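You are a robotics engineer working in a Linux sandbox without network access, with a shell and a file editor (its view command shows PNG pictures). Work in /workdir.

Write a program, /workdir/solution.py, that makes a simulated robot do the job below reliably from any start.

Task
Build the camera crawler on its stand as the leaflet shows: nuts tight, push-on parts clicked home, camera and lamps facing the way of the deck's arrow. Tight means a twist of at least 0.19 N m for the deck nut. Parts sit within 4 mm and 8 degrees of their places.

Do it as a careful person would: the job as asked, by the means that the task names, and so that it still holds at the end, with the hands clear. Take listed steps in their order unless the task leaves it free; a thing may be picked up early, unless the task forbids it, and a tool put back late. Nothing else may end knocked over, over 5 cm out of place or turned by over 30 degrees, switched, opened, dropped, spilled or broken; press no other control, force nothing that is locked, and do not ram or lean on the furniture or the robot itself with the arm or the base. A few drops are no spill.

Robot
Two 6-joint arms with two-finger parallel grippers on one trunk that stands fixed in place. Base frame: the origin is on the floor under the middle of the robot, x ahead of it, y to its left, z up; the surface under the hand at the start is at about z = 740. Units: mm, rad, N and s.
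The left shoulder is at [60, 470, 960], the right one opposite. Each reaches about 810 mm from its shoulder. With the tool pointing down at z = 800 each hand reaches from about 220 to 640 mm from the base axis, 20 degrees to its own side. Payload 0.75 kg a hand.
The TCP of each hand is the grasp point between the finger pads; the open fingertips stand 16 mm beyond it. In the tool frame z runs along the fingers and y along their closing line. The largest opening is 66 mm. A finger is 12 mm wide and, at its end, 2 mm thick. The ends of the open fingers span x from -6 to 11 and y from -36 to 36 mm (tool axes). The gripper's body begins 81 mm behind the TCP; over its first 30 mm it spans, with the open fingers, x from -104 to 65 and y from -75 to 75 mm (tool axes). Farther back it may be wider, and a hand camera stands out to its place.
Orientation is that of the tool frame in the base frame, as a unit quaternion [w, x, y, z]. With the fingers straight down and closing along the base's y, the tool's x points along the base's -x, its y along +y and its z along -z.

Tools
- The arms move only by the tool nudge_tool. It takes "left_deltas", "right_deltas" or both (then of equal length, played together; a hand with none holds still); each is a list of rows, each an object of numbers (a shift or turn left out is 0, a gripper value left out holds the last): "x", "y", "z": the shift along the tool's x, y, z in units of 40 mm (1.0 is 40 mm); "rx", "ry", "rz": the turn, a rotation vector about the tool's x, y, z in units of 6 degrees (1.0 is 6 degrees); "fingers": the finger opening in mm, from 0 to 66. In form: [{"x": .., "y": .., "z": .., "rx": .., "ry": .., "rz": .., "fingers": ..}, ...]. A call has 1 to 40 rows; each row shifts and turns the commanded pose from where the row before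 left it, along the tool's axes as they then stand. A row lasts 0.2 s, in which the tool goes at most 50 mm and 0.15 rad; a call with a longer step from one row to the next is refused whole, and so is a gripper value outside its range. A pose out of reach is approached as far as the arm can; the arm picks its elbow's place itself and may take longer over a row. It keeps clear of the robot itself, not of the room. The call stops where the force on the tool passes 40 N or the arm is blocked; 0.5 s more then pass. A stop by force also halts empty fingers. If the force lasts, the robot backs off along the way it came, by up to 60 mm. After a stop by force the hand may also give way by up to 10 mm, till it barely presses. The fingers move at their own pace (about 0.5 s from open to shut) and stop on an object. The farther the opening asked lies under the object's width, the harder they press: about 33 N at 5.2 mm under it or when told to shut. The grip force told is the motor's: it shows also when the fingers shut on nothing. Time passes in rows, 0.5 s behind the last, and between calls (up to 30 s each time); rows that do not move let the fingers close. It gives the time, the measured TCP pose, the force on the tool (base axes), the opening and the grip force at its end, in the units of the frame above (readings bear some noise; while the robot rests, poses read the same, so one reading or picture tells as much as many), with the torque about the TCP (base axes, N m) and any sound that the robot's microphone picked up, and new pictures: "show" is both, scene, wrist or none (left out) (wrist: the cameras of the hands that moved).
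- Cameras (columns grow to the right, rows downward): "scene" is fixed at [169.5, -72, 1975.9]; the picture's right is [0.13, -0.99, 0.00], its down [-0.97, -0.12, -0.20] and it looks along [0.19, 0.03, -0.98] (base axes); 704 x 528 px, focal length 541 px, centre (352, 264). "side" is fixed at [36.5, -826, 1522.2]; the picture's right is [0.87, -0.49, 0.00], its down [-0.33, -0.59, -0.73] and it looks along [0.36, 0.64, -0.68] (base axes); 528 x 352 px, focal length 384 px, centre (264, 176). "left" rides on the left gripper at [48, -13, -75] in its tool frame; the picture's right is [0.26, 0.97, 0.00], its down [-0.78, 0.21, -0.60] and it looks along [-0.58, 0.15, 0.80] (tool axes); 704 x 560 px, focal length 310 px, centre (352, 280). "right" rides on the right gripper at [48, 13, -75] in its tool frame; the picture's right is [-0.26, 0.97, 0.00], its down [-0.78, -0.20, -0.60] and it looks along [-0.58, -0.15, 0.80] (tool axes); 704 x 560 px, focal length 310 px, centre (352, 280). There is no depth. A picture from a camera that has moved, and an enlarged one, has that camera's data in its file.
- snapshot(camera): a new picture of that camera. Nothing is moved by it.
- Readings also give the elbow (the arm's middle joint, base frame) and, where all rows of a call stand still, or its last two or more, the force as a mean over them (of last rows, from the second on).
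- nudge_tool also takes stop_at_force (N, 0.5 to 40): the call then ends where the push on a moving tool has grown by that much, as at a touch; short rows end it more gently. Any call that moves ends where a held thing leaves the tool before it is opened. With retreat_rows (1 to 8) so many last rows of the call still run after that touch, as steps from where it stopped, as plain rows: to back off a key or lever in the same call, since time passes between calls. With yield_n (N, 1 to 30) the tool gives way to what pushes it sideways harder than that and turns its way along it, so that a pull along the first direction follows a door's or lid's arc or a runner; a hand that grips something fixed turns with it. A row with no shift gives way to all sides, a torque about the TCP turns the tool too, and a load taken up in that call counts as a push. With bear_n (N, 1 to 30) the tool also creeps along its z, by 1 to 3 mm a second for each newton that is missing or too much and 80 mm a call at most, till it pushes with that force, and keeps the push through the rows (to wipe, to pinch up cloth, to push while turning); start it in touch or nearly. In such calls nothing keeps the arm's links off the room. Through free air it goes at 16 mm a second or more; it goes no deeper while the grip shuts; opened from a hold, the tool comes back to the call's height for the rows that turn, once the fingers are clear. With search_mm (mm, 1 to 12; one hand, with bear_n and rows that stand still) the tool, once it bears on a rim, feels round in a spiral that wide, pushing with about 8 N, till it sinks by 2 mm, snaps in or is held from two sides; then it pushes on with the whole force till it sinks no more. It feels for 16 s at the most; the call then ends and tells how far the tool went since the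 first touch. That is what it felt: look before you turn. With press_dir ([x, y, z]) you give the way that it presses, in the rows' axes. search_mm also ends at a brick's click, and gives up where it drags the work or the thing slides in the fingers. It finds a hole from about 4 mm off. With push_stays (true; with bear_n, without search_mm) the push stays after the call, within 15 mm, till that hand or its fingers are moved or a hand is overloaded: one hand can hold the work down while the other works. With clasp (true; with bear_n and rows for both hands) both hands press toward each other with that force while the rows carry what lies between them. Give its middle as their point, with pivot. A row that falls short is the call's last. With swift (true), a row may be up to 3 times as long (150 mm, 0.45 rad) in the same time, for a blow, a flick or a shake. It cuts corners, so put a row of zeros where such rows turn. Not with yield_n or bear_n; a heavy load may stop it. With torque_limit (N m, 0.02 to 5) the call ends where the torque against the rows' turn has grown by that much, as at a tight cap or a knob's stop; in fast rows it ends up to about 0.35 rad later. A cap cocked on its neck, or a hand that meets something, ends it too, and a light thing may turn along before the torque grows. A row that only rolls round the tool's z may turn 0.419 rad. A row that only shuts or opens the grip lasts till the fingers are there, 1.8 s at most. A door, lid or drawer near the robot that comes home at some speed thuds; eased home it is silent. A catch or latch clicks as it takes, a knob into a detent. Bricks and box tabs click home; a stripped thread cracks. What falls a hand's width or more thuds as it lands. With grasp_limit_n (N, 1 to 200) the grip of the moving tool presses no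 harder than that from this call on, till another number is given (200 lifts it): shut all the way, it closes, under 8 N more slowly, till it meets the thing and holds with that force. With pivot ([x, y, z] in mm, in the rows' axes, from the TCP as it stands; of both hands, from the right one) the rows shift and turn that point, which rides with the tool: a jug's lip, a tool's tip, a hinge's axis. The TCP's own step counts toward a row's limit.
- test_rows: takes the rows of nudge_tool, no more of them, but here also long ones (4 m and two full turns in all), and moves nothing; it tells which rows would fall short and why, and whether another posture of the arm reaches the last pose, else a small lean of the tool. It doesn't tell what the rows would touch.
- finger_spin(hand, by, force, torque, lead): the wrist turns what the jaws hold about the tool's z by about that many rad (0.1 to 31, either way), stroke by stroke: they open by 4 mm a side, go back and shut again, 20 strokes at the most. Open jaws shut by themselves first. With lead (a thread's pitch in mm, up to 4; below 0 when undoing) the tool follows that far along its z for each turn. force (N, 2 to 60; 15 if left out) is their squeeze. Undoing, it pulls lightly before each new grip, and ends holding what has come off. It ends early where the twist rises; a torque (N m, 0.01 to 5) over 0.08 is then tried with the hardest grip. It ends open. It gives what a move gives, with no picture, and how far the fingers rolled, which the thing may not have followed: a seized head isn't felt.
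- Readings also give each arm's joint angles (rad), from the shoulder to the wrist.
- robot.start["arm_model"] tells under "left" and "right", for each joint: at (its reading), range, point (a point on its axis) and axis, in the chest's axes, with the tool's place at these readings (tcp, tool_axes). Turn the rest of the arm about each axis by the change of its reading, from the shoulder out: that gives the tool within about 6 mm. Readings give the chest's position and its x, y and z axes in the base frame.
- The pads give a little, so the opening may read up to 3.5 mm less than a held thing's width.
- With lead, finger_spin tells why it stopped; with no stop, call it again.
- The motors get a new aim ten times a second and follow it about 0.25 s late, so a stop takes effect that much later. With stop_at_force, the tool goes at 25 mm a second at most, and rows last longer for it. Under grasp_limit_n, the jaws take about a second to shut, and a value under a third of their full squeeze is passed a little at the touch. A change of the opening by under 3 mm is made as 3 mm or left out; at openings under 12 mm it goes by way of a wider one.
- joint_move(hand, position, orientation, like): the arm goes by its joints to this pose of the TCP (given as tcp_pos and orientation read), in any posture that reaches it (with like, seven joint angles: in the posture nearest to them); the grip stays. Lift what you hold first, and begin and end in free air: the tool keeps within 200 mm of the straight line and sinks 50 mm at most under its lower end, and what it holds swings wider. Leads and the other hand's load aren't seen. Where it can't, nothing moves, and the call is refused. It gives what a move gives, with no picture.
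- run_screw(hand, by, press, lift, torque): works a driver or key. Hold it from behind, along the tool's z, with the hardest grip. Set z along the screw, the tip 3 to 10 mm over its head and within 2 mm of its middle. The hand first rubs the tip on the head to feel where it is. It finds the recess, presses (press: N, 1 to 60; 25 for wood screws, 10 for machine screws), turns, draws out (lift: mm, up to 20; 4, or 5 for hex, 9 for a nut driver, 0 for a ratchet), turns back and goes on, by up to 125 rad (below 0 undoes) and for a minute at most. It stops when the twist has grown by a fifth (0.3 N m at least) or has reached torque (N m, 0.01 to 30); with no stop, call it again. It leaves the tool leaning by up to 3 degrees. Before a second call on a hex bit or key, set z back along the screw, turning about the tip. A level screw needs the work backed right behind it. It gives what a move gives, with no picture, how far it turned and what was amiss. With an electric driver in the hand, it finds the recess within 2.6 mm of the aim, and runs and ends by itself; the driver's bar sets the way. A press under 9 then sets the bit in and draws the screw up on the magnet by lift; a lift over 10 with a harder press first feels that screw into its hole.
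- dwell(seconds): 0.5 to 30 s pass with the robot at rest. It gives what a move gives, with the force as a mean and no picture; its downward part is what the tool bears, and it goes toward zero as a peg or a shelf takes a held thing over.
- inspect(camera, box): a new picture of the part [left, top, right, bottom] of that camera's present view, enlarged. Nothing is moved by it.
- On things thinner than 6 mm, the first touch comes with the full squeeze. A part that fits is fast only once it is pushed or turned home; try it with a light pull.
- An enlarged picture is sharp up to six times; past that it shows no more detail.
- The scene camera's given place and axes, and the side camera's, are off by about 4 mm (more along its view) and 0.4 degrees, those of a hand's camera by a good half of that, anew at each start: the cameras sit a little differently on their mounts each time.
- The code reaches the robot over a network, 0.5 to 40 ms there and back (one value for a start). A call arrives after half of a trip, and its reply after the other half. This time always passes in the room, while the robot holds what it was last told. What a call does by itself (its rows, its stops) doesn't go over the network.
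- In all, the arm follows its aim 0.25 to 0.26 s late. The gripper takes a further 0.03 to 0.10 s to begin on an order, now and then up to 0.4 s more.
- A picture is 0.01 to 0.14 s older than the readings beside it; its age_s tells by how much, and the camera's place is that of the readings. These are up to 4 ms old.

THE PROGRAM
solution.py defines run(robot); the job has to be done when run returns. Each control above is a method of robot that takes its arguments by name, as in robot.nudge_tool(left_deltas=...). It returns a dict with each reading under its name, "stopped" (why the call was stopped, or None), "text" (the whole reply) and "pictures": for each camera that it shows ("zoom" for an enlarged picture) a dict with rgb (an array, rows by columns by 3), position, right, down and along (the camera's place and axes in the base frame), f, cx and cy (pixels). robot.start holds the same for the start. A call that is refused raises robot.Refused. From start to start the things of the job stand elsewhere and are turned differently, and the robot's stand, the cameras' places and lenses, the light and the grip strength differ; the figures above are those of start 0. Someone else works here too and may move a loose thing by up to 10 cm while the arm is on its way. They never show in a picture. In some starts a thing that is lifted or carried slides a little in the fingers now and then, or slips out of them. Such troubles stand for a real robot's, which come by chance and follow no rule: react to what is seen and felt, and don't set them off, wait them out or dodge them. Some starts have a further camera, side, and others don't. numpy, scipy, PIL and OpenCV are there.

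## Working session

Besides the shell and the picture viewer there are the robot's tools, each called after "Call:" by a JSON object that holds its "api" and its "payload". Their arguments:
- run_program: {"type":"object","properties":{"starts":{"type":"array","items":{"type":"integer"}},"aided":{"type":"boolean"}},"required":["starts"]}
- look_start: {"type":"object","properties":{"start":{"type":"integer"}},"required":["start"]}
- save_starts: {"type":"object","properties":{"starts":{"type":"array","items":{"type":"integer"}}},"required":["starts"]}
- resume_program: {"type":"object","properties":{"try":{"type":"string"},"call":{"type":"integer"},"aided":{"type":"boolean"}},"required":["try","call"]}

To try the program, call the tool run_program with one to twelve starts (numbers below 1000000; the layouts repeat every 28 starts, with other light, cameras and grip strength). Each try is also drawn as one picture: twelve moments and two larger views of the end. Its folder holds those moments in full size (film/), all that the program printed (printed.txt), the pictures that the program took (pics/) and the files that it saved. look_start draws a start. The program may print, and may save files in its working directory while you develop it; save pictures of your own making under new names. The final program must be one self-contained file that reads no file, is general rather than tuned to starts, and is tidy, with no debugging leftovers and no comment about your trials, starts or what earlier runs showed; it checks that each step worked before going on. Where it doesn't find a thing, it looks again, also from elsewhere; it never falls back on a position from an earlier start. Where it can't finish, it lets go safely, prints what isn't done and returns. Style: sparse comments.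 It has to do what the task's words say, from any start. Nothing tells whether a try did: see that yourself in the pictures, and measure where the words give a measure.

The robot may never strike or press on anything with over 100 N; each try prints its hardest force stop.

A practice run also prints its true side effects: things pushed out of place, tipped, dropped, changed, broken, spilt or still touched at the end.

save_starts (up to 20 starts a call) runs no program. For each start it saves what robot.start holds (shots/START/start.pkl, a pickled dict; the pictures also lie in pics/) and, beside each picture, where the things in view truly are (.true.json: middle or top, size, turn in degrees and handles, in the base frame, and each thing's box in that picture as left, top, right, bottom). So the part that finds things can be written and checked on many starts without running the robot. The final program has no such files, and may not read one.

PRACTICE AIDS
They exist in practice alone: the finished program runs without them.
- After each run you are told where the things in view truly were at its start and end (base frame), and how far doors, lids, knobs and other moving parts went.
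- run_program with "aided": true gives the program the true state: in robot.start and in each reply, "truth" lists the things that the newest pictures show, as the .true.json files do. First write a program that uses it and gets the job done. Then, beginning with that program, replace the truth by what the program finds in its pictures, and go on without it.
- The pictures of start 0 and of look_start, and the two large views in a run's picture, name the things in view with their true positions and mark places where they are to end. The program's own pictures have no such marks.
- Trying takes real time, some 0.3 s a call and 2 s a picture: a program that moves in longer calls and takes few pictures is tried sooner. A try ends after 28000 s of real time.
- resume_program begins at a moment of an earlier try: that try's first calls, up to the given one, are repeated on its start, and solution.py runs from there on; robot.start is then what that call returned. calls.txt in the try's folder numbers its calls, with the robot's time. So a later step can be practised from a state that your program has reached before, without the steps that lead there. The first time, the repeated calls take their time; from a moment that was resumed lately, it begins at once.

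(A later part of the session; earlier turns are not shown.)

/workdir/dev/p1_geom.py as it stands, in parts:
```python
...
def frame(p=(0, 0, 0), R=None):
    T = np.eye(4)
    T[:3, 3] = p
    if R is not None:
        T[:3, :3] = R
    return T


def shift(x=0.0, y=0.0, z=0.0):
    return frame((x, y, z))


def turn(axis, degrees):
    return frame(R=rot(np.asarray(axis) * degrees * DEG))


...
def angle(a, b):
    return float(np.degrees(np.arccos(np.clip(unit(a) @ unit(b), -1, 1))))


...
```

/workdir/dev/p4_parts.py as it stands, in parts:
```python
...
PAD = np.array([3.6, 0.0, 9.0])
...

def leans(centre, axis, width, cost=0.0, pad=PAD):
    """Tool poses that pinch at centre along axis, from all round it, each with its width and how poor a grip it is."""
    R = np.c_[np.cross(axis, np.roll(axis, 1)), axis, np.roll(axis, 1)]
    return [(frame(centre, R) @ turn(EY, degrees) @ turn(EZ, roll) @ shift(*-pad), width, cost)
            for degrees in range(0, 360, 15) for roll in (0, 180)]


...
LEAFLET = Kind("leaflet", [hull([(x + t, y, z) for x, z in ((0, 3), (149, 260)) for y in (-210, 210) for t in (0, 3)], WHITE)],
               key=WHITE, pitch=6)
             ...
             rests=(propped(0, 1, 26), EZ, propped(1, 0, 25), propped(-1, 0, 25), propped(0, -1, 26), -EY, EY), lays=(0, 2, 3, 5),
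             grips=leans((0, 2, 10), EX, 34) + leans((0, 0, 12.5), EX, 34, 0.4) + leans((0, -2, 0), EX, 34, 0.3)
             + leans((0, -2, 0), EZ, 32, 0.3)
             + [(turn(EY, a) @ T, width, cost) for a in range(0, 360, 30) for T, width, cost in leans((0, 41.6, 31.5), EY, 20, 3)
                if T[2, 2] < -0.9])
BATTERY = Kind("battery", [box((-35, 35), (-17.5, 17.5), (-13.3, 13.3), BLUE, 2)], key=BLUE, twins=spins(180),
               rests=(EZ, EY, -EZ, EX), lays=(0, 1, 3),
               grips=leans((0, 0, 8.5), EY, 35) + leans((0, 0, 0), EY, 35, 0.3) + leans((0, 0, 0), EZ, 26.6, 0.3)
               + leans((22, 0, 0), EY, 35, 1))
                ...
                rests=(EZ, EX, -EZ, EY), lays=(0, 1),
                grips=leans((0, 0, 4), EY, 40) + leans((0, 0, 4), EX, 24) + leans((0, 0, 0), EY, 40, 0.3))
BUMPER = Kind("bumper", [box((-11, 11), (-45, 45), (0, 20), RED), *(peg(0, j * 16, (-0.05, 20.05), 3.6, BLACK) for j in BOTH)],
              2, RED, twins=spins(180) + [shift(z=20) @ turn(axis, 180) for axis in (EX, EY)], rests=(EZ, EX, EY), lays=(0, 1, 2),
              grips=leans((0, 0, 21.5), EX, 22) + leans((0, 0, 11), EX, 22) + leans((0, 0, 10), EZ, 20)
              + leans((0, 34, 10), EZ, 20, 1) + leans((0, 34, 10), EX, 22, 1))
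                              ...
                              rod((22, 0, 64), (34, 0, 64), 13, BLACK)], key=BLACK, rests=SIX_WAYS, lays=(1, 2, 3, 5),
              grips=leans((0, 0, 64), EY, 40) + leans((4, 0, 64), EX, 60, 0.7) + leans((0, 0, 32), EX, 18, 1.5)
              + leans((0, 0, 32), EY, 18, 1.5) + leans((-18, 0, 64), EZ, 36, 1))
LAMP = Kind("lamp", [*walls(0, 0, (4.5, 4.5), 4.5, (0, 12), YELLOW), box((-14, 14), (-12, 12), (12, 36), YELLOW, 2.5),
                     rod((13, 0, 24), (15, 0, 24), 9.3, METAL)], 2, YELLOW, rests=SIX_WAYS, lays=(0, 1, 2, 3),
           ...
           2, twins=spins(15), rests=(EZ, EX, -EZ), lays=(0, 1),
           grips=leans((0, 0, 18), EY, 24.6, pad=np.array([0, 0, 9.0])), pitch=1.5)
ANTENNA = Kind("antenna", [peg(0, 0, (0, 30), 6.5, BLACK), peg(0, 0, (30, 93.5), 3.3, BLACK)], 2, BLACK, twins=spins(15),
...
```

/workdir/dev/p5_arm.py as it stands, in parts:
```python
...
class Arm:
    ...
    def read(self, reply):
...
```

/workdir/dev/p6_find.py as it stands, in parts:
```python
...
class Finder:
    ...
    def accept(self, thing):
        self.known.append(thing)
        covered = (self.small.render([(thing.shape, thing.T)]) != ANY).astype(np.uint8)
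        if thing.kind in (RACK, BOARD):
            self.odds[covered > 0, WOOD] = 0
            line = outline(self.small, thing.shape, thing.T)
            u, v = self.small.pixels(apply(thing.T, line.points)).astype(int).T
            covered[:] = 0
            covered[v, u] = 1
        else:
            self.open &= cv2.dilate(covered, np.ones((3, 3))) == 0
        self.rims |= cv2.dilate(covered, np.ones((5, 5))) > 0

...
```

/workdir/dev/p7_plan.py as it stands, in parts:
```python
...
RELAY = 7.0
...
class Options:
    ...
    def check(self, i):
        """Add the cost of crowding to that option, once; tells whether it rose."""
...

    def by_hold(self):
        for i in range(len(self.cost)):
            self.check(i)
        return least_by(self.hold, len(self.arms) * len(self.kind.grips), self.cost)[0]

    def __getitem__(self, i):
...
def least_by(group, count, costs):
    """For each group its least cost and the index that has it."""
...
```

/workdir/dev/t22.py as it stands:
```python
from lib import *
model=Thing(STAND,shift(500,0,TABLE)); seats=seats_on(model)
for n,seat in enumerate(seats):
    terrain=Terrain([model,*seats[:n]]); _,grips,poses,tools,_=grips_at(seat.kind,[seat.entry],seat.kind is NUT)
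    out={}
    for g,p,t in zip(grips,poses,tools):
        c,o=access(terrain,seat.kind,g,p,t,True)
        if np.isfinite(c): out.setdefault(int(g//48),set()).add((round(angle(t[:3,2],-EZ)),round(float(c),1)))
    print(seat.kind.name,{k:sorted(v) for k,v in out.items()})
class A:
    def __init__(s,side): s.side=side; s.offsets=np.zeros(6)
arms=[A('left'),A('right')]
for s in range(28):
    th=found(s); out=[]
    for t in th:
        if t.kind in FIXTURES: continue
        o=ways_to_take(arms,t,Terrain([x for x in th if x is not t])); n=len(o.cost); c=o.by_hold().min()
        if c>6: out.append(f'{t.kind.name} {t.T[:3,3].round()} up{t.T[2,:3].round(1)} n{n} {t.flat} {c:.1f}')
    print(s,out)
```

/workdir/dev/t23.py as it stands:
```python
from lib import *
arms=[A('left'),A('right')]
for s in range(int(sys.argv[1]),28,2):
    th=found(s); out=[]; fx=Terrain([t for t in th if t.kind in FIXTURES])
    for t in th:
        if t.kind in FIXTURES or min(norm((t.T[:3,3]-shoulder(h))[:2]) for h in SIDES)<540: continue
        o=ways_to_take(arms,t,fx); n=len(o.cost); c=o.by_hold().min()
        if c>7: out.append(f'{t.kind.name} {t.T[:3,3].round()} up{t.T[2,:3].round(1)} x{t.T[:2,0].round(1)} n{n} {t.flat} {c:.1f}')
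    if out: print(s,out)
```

View /workdir/pics/m.png

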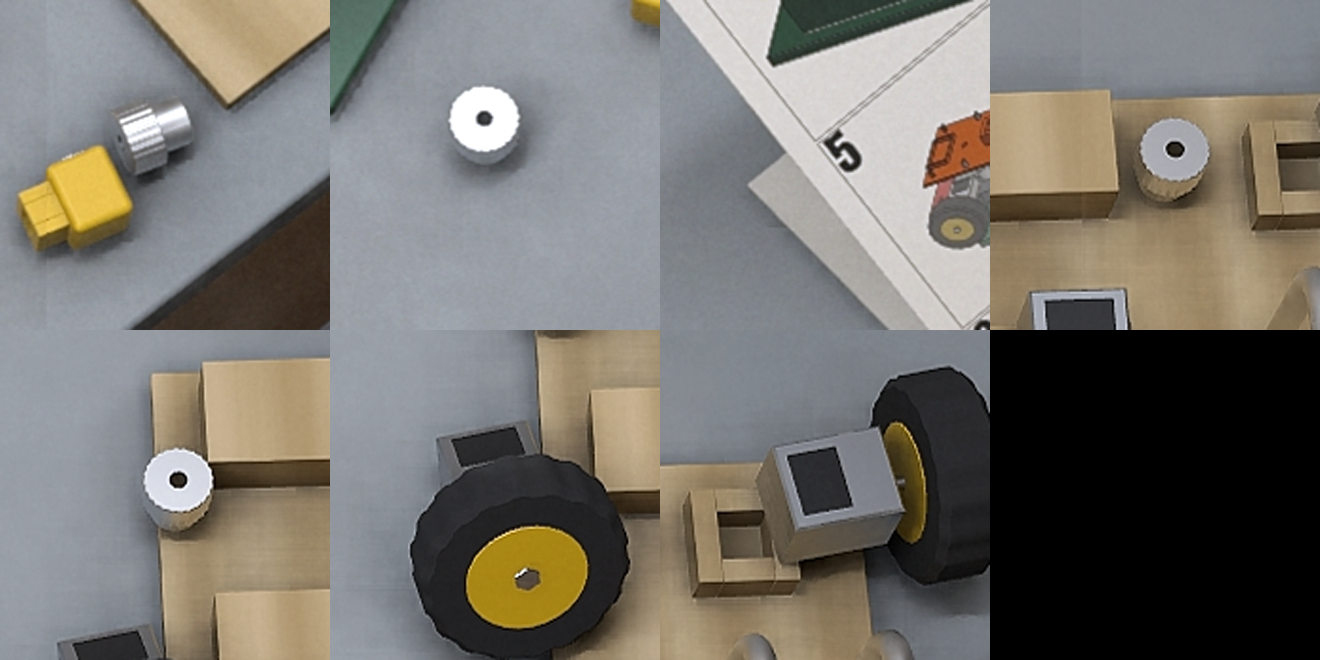

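```bash
cd /workdir/dev; python3 - <<'E'
s=open('p4_parts.py').read()
s=s.replace('''def leans(centre, axis, width, cost=0.0, pad=PAD):
    """Tool poses that pinch at centre along axis, from all round it, each with its width and how poor a grip it is."""
    R = np.c_[np.cross(axis, np.roll(axis, 1)), axis, np.roll(axis, 1)]
    return [(frame(centre, R) @ turn(EY, degrees) @ turn(EZ, roll) @ shift(*-pad), width, cost)
            for degrees in range(0, 360, 15) for roll in (0, 180)]
''','''def leans(centre, axis, width, cost=0.0, pad=PAD, most=180):
    """Tool poses that pinch at centre along axis, up to most degrees from above, each with its width and its cost."""
    R = np.c_[np.cross(axis, np.roll(axis, 1)), axis, np.roll(axis, 1)]
    poses = [frame(centre, R) @ turn(EY, degrees) @ turn(EZ, roll) @ shift(*-pad)
             for degrees in range(0, 360, 15) for roll in (0, 180)]
    return [(T, width, cost) for T in poses if angle(T[:3, 2], -EZ) < most + 1]
''')
s=s.replace('''[(turn(EY, a) @ T, width, cost) for a in range(0, 360, 30) for T, width, cost in leans((0, 41.6, 31.5), EY, 20, 3)
                if T[2, 2] < -0.9])''','''[(turn(EY, a) @ T, *rest) for a in range(0, 360, 30) for T, *rest in leans((0, 41.6, 31.5), EY, 20, 3, most=15)])''')
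s=s.replace("leans((0, 0, 12.5), EX, 34, 0.4)","leans((0, 0, 12.5), EX, 34, 0.4, most=45)").replace("leans((0, 2, 10), EX, 34)","leans((0, 2, 10), EX, 34, most=60)")
s=s.replace("leans((0, 0, 21.5), EX, 22)","leans((0, 0, 21.5), EX, 22, most=45)")
s=s.replace("+ leans((0, 0, 32), EX, 18, 1.5)\n              + leans((0, 0, 32), EY, 18, 1.5) + leans((-18, 0, 64), EZ, 36, 1))","+ leans((-18, 0, 64), EZ, 36, 1)\n              + [g for axis in (EX, EY) for g in leans((0, 0, 32), axis, 18, 1.5) + leans((0, 0, 18), axis, 18, 2.5)])")
s=s.replace("grips=leans((0, 0, 18), EY, 24.6, pad=np.array([0, 0, 9.0])), pitch=1.5)","grips=leans((0, 0, 18), EY, 24.6, pad=PAD * EZ) + leans((0, 0, 26), EY, 24.6, 1.5, most=45), pitch=1.5)")
s=s.replace("leans((0, 0, 8.5), EY, 35)","leans((0, 0, 8.5), EY, 35, most=60)").replace("leans((0, 0, 4), EY, 40) + leans((0, 0, 4), EX, 24)","leans((0, 0, 4), EY, 40, most=75) + leans((0, 0, 2), EX, 24)")
open('p4_parts.py','w').write(s)
s=open('p6_find.py').read()
s=s.replace("self.open &= cv2.dilate(covered, np.ones((3, 3))) == 0","self.open &= cv2.dilate(covered, np.ones((21, 21) if thing.kind is LEAFLET else (3, 3))) == 0")
open('p6_find.py','w').write(s)
s=open('p7_plan.py').read()
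s=s.replace('''    def by_hold(self):
        for i in range(len(self.cost)):
            self.check(i)
        return least_by(self.hold, len(self.arms) * len(self.kind.grips), self.cost)[0]
''','''    def least(self):
        while len(self.cost) and self.check(self.cost.argmin()):
            pass
        return self.cost.min(initial=np.inf)

    def by_hold(self):
        for i in np.flatnonzero(self.cost < self.least() + RELAY):
            self.check(i)
        return least_by(self.hold, len(self.arms) * len(self.kind.grips), self.cost)[0]
''').replace(".by_hold().min()",".least()")
open('p7_plan.py','w').write(s)
E
sed -i 's/by_hold().min()/least()/' t23.py t22.py
export OMP_NUM_THREADS=1 OPENBLAS_NUM_THREADS=1; python3 t23.py 0 & python3 t23.py 1; wait; (python3 t21.py a $(seq 0 13) >/tmp/a.txt 2>&1 & python3 t21.py b $(seq 14 27) > /tmp/b.txt 2>&1; wait); cat /tmp/a.txt /tmp/b.txt
```

```text
8 ['wheel unit [ 675. -385.  763.] up[-0.   0.4 -0.9] x[-0.1 -1. ] n11 True 8.3']
16 ['stand [586.  -8. 740.] up[0. 0. 1.] x[0.8 0.6] n7 True 7.0']
23 ['wheel unit [578. -45. 764.] up[0.  0.6 0.8] x[-0.2  1. ] n20 False 8.9', 'deck nut [658. -70. 749.] up[ 0. -0.  1.] x[ 1. -0.] n36 False inf']
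25 ['deck nut [851. 332. 752.] up[ 1. -0.  0.] x[ 0. -0.] n0 True inf']
0: stand [505.  -6.] 63 -> [340. -20.] 20 (13s) wheR11/11* masR30/60* dragR0 chaL4/0 wheR0/0 wheR0/0 wheR26/0 wheR4/4* wheR41/15 batL7/0 bumR11/0 bumR30/30 decL8/0 decR0/0 decR30/30* decR0/0 recL0/0 masL45/45* masL60/30 lamR45/45 lamR30/30* lamL0/0* lamL45/45 antR0/0 antR0/0 rolR0/0 rolR0/0 | 26 legs 16s
1: stand [461.  38.] 2 -> [320. -40.] 100 (12s) lamR0/0* decR0/0* dragL0 chaL1/0 wheR0/0 wheR0/0 wheR15/15 wheR30/15 batL0/0 bumR0/0 bumR15/15 decL4/0 decR0/0 decR15/15* decR0/0 recL30/30 masR39/60 lamR15/75 lamR30/30* lamL45/45 antR0/0 antR30/30 rolR0/0 rolR0/0 | 23 legs 15s
2: stand [569. 165.] 95 -> [360.  60.] 80 (12s) recR0/0* wheL25/30* lamL15/15* antR15/15* dragL0 chaL4/0 wheR0/0 wheL11/15 wheR15/15 wheR30/30 batL0/0 bumR0/0 bumR45/45* bumL15/15 decL1/0 decR0/0 decR30/30* decL30/30* decL0/0 recR0/0 masR45/45 lamL30/60 lamR45/45* lamR60/30* lamL30/30 antR0/0 antR0/0 rolR15/15 rolR30/30 | 28 legs 17s
3: stand [527.  38.] 59 -> [320.   0.] -160 (15s) wheL4/4* lamR0/0* decL30/30* dragL0 chaL7/0 wheR0/0 wheR0/0 wheL11/15 wheR15/15 batL0/0 bumR0/0 bumR30/30 decL1/0 decL0/0 decR1/0 recL2/0 masR45/45 lamR45/45 lamR15/15* lamR45/45 antR15/15 antR15/15 rolR0/0 rolR15/15 | 23 legs 15s
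4: stand [517.  29.] 90 -> [380. -40.] 0 (12s) wheR14/4* decR0/0* dragL0 dragL0 chaL15/15 wheR0/0 wheR11/15 wheR15/15 wheR30/30 batL15/15 bumR2/0 bumR45/45* bumR15/15 decL15/15 decR0/0 decR1/0 recL0/0 NOROUTE mast camera lamR29/60* lamR15/15 NOROUTE lamp antR0/0 antR0/0 rolR0/0 rolR15/15 | 21 legs 17s
5: stand [527.  12.] 90 -> [380. -40.] 100 (11s) wheR4/4* decR0/0* decL0/0* dragL0 chaL17/15 wheR0/0 wheR11/15 wheR15/15 wheR51/45 batL15/15 bumR0/0 bumR15/15 decL15/15 decL0/0 decR0/0 recL30/30 masR15/15* masR45/45 lamR30/60 lamR0/0* lamR45/45 antR0/0 antR15/15 rolR0/0 rolR15/15 | 24 legs 14s
6: stand [504.  53.] 171 -> [380. -40.] 0 (13s) wheR11/11* wheR26/26* wheR26/26* dragL0 chaL16/15 wheR0/0 wheR26/0 wheR35/15 wheR18/15 batL15/15 bumR0/0 bumR15/15 decL15/15 decR0/0 decR0/0 recL0/0 NOROUTE mast camera lamR45/45* lamR0/0 NOROUTE lamp antR0/0 antR0/0 rolR0/0 rolR15/15 | 21 legs 17s
7: stand [530.  57.] 168 -> [360. -20.] 100 (12s) NOCLEAR bumper wheR10/10* lamL0/0* lamL15/15* decL15/15* NOCLEAR bumper NOCLEAR bumper dragL0 chaL1/0 wheR0/0 wheR15/15 wheR15/15 wheR50/51* wheR41/15 batL0/0 bumR2/0 bumR30/30 decL2/0 decL0/0 decR0/0 recL32/30 masR11/75 lamL45/45 lamL30/60* lamL15/15 antR0/0 antR15/15 rolR0/0 rolR15/15 | 25 legs 20s
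8: stand [527. 128.] 86 -> [400. 100.] 60 (13s) wheL49/51* decL0/0* dragL0 chaL6/0 wheL11/15 wheR0/0 wheR15/15 wheR63/38* wheL50/45 batL0/0 bumR1/0 NOROUTE bumper decL8/0 decL0/0 decR15/15* decL30/30* decL0/0 recL15/15 NOROUTE mast camera lamR0/0* lamL45/45* lamL15/15 lamR3/0* lamR45/45* lamL30/30 antR15/15 antR15/15 rolR30/30 rolR30/30 | 26 legs 20s
9: stand [511. 121.] 90 -> [380.  80.] 60 (13s) wheR51/51* decL0/0* dragL0 chaL6/0 wheR0/0 wheR11/15 wheL45/45 NOROUTE wheel unit batL3/0 bumR0/0 NOROUTE bumper decL1/0 decL0/0 decR0/0 recL3/0 NOROUTE mast camera lamR0/0* lamR45/45* lamL60/60 lamR0/0* lamR45/45* lamL60/60 antR0/0 antR15/15 rolR30/30 rolR30/30 | 22 legs 25s
10: stand [565. 142.] 114 -> [400.  40.] 20 (12s) wheR17/26* lamL0/0* decR15/15* dragL0 chaL0/0 wheR0/0 wheR26/0 wheR30/15 wheR45/45 batL0/0 bumR8/0 NOROUTE bumper decL1/0 decL0/0 NOROUTE deck nut recL21/15 NOROUTE mast camera lamL30/60 NOROUTE lamp antR0/0 antR0/0 rolR15/15 rolR30/30 | 18 legs 20s
11: stand [560. 326.] 160 -> [560. 340.] 20 (12s) dragL0 chaL4/0 wheL15/15 wheL30/30 wheL30/30 wheL45/45 batL2/0 bumR2/0* bumL15/15 bumR0/0* bumL15/15 decL0/0 decL1/0 decL15/15* decL0/0 recL0/0 masL15/75 lamR0/0* lamL45/45 lamR14/15* lamL45/45 antL0/0 antL0/0 rolR15/15* rolL15/15 rolR15/15* rolL15/15 | 26 legs 20s
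12: stand [520.  40.] -6 -> [340.   0.] 180 (12s) bumL0/0* lamR0/0* decL0/0* dragL0 chaL1/0 wheR0/0 wheR0/0 wheR0/0 wheR30/30 batL0/0 bumL0/0 bumR15/15 decL0/0 decL0/0 decR0/0 recL15/15 masR33/45 lamR45/45 lamR45/45 antR0/0 antR15/15 rolR0/0 rolR15/15 | 22 legs 15s
13: stand [492.  57.] 45 -> [340.   0.] 0 (13s) wheL4/4* dragL0 chaL0/0 wheR0/0 wheR0/0 wheL11/15 wheR30/30 batL0/0 bumR0/0 bumR14/15 decL0/0 decR0/0 decR30/30* decR0/0 recL15/15 masR15/15* masR45/45* masL45/45 lamR0/0* lamR45/45* lamR0/0 lamR15/15* lamR30/60* lamR15/15 antR0/0 antR0/0 rolR0/0 rolR15/15 | 27 legs 21s
14: stand [577. 259.] 167 -> [400. 280.] -40 (12s) dragL0 chaL0/0 wheL4/30 wheR15/11* wheL41/15 wheR4/4* wheL41/15 wheR30/30* wheL41/15 batL0/0 bumL0/0 bumR45/45* bumL60/30 decL0/0 decR0/0* decL0/0 decR15/15* decL0/0 recL15/15 masL30/30* masL45/45 lamL45/45 lamL15/15* lamL45/45 antL15/15 antL15/15 rolR0/0* rolL15/15 rolR0/0* rolL15/15 | 29 legs 23s
15: stand [577.  41.] 156 -> [360. -40.] 100 (12s) recL15/15* bumR13/0* lamR0/0* masR16/15* decL0/0* decR0/0* recL15/15* recL15/15* dragR75 dragL0 chaL11/15 wheR0/0 wheR11/15 wheR39/30 wheR29/77* wheR11/15 batL13/15 bumR0/0 bumR18/15 decL16/15 decR0/0 decL30/30* decR30/30* decR0/0 recL30/30 masR45/45 lamR45/45 lamR15/15* lamR45/45 antR0/0 antR15/15 rolR0/0 rolR0/0 | 31 legs 22s
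16: stand [586.  -8.] 36 -> [400. -40.] 0 (11s) lamR0/0* lamL0/0* decL15/15* dragR75 chaL15/15 wheR0/0 wheR13/15 wheR11/15 wheR39/30 batL15/15 bumR0/0 bumR27/15 decL10/15 decR0/0 NOROUTE deck nut recL0/0 NOROUTE mast camera lamR45/45 lamL45/45 antR0/0 antR0/0 rolR0/0 rolR15/15 | 20 legs 16s
17: stand [530. 141.] 78 -> [320.  80.] 100 (15s) wheL4/4* wheL32/26* lamL0/0* decL0/0* dragL0 chaL4/0 wheR0/0 wheL11/15 wheL11/15 wheR26/0 batL0/0 bumR0/0 bumR30/30* bumL15/15 decL1/0 decL0/0 decR0/0 recL15/15 masR45/45 lamL45/45 lamR30/30* lamL30/30* lamL45/45 antR0/0 antR15/15 rolR15/15 rolR30/30 | 26 legs 16s
18: stand [494. 206.] 31 -> [340. 120.] 60 (12s) lamL15/15* dragL0 chaL4/0 wheR0/0 wheR26/0 wheL30/30 wheR15/11* wheL41/15 batL0/0 bumR0/0 bumR2/0* bumL45/45* bumL0/0 decL1/0 decL0/0 decL30/30* decL0/0 recL15/15 masL37/30* masL45/45 lamL45/45* lamL15/15 lamR45/45* lamL45/45 antR0/0 antR15/15 rolR30/30 rolR30/30 | 27 legs 19s
19: stand [500.  32.] 72 -> [380. -20.] 0 (13s) lamL30/15* decR0/0* dragL0 chaL0/0 wheR0/0 wheR0/0 wheR15/15 wheR50/51* wheR41/15 batL15/15 bumR0/0 bumR15/15 decL10/15 decR0/0 decR0/0 recL1/0 NOROUTE mast camera lamL45/45 lamR0/0* lamR45/45* lamR15/15 antR0/0 antR15/15 rolR0/0 rolR15/15 | 23 legs 17s
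20: stand [519. -25.] -1 -> [420. -40.] -20 (12s) wheR4/4* decL15/15* dragR0 chaL12/15 wheR0/0 wheR11/15 wheR13/15 wheR30/4* wheR41/15 batL15/15 bumR0/0 bumR15/15 decL16/15 decR0/0 decL15/15* decR30/30* decR0/0 recL2/0 NOROUTE mast camera lamR0/0* lamR45/45* lamR0/0 NOROUTE lamp antR0/0 antR0/0 rolR0/0 rolR30/30 | 24 legs 21s
21: stand [552. 109.] 166 -> [380.  40.] 180 (15s) wheL26/26* wheL4/4* lamR15/15* decL0/0* dragL0 chaL0/0 wheR0/0 wheL11/15 wheL11/15 wheR15/15 batL2/0 bumR4/0 bumR30/30 decL0/0 decL0/0 NOROUTE deck nut recL30/30 masR0/0* masR45/45 lamR30/60 lamR45/45 antR15/15 antR15/15* antL45/45 rolR15/15 rolR45/45 | 24 legs 21s
22: stand [572. -81.] 50 -> [400. -60.] -60 (12s) wheL4/4* lamR45/45* dragR0 chaL12/15 wheR0/0 wheR0/0 wheL11/15 wheR15/15 batL15/15 bumR0/0 bumR0/0 decL16/15 decR0/0 decL0/0 recL2/0 masR45/45* masR45/45* masR15/75 lamR30/60 lamR0/0* lamR45/45* lamR15/15 antR0/0 antR15/15 rolR0/0 rolR15/15 | 25 legs 16s
23: stand [616. 164.] 172 -> [420.  80.] 80 (11s) recL0/0* wheL54/51* lamR45/45* NOCLEAR lamp NOCLEAR lamp NOCLEAR lamp dragL0 chaL0/0 wheL11/15 wheR15/15 wheR17/15 NOROUTE wheel unit batL5/0 bumR1/0 NOROUTE bumper decL1/15 NOROUTE deck nut NOROUTE deck nut recL15/15 NOROUTE mast camera NOROUTE lamp NOROUTE lamp antR0/0 antR15/15 rolR30/30 rolR0/0* rolR45/45 | 16 legs 29s
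24: stand [504. 157.] -1 -> [380. 100.] 80 (12s) antR0/0* decL0/0* dragL0 chaL3/0 wheR15/15 wheR30/30 wheR50/45 wheL45/45 batL0/0 bumR2/0 NOROUTE bumper decL0/0 decL0/0 decL45/45* decL0/0 recL15/15 NOROUTE mast camera lamL45/45 NOROUTE lamp antR0/0 antR15/15 rolR30/30 rolR30/30 | 19 legs 19s
25: stand [524. 137.] 23 -> [360.  40.] 180 (13s) lamR0/0* lamL15/15* decL0/0* dragL0 chaL8/0 wheR0/0 wheR0/0 wheR30/15 wheR39/39* wheR56/30 batL0/0 bumR0/0 bumR30/30 decL1/0 decL0/0 NOROUTE deck nut recL0/0 masR45/45 lamR45/45 lamL45/45* lamL15/15 antR15/15 antR0/0* antL45/45 rolR0/0 rolR45/45 | 24 legs 17s
26: stand [551.  81.] 54 -> [380.  40.] 180 (12s) lamL15/15* decL0/0* dragL0 chaL0/0 wheR0/0 wheR15/15 wheR30/30 wheR39/39* wheR56/30 batL0/0 bumR0/0 bumR1/0* bumR30/30 decL1/0 decL0/0 NOROUTE deck nut recL15/15 masR16/75 lamL45/45 lamR45/45 antR15/15 NOROUTE antenna rolR15/15 rolR45/45 | 21 legs 25s
27: stand [599. 149.] 87 -> [380.  40.] 80 (12s) recR0/0* bumL0/0* wheL11/11* lamL45/45* antR0/0* wheL4/4* dragL0 chaL1/0 wheR0/0 wheL11/15 wheR15/15 wheL75/29* wheL76/15 batL0/0 bumL0/0 bumR0/0 decL1/0 decR0/0 decR30/30* decL30/30* decL0/0 recR0/0 masR46/45 lamL15/15 NOROUTE lamp antR0/0 antR0/0 rolR15/15 rolR15/15 | 27 legs 17s
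```

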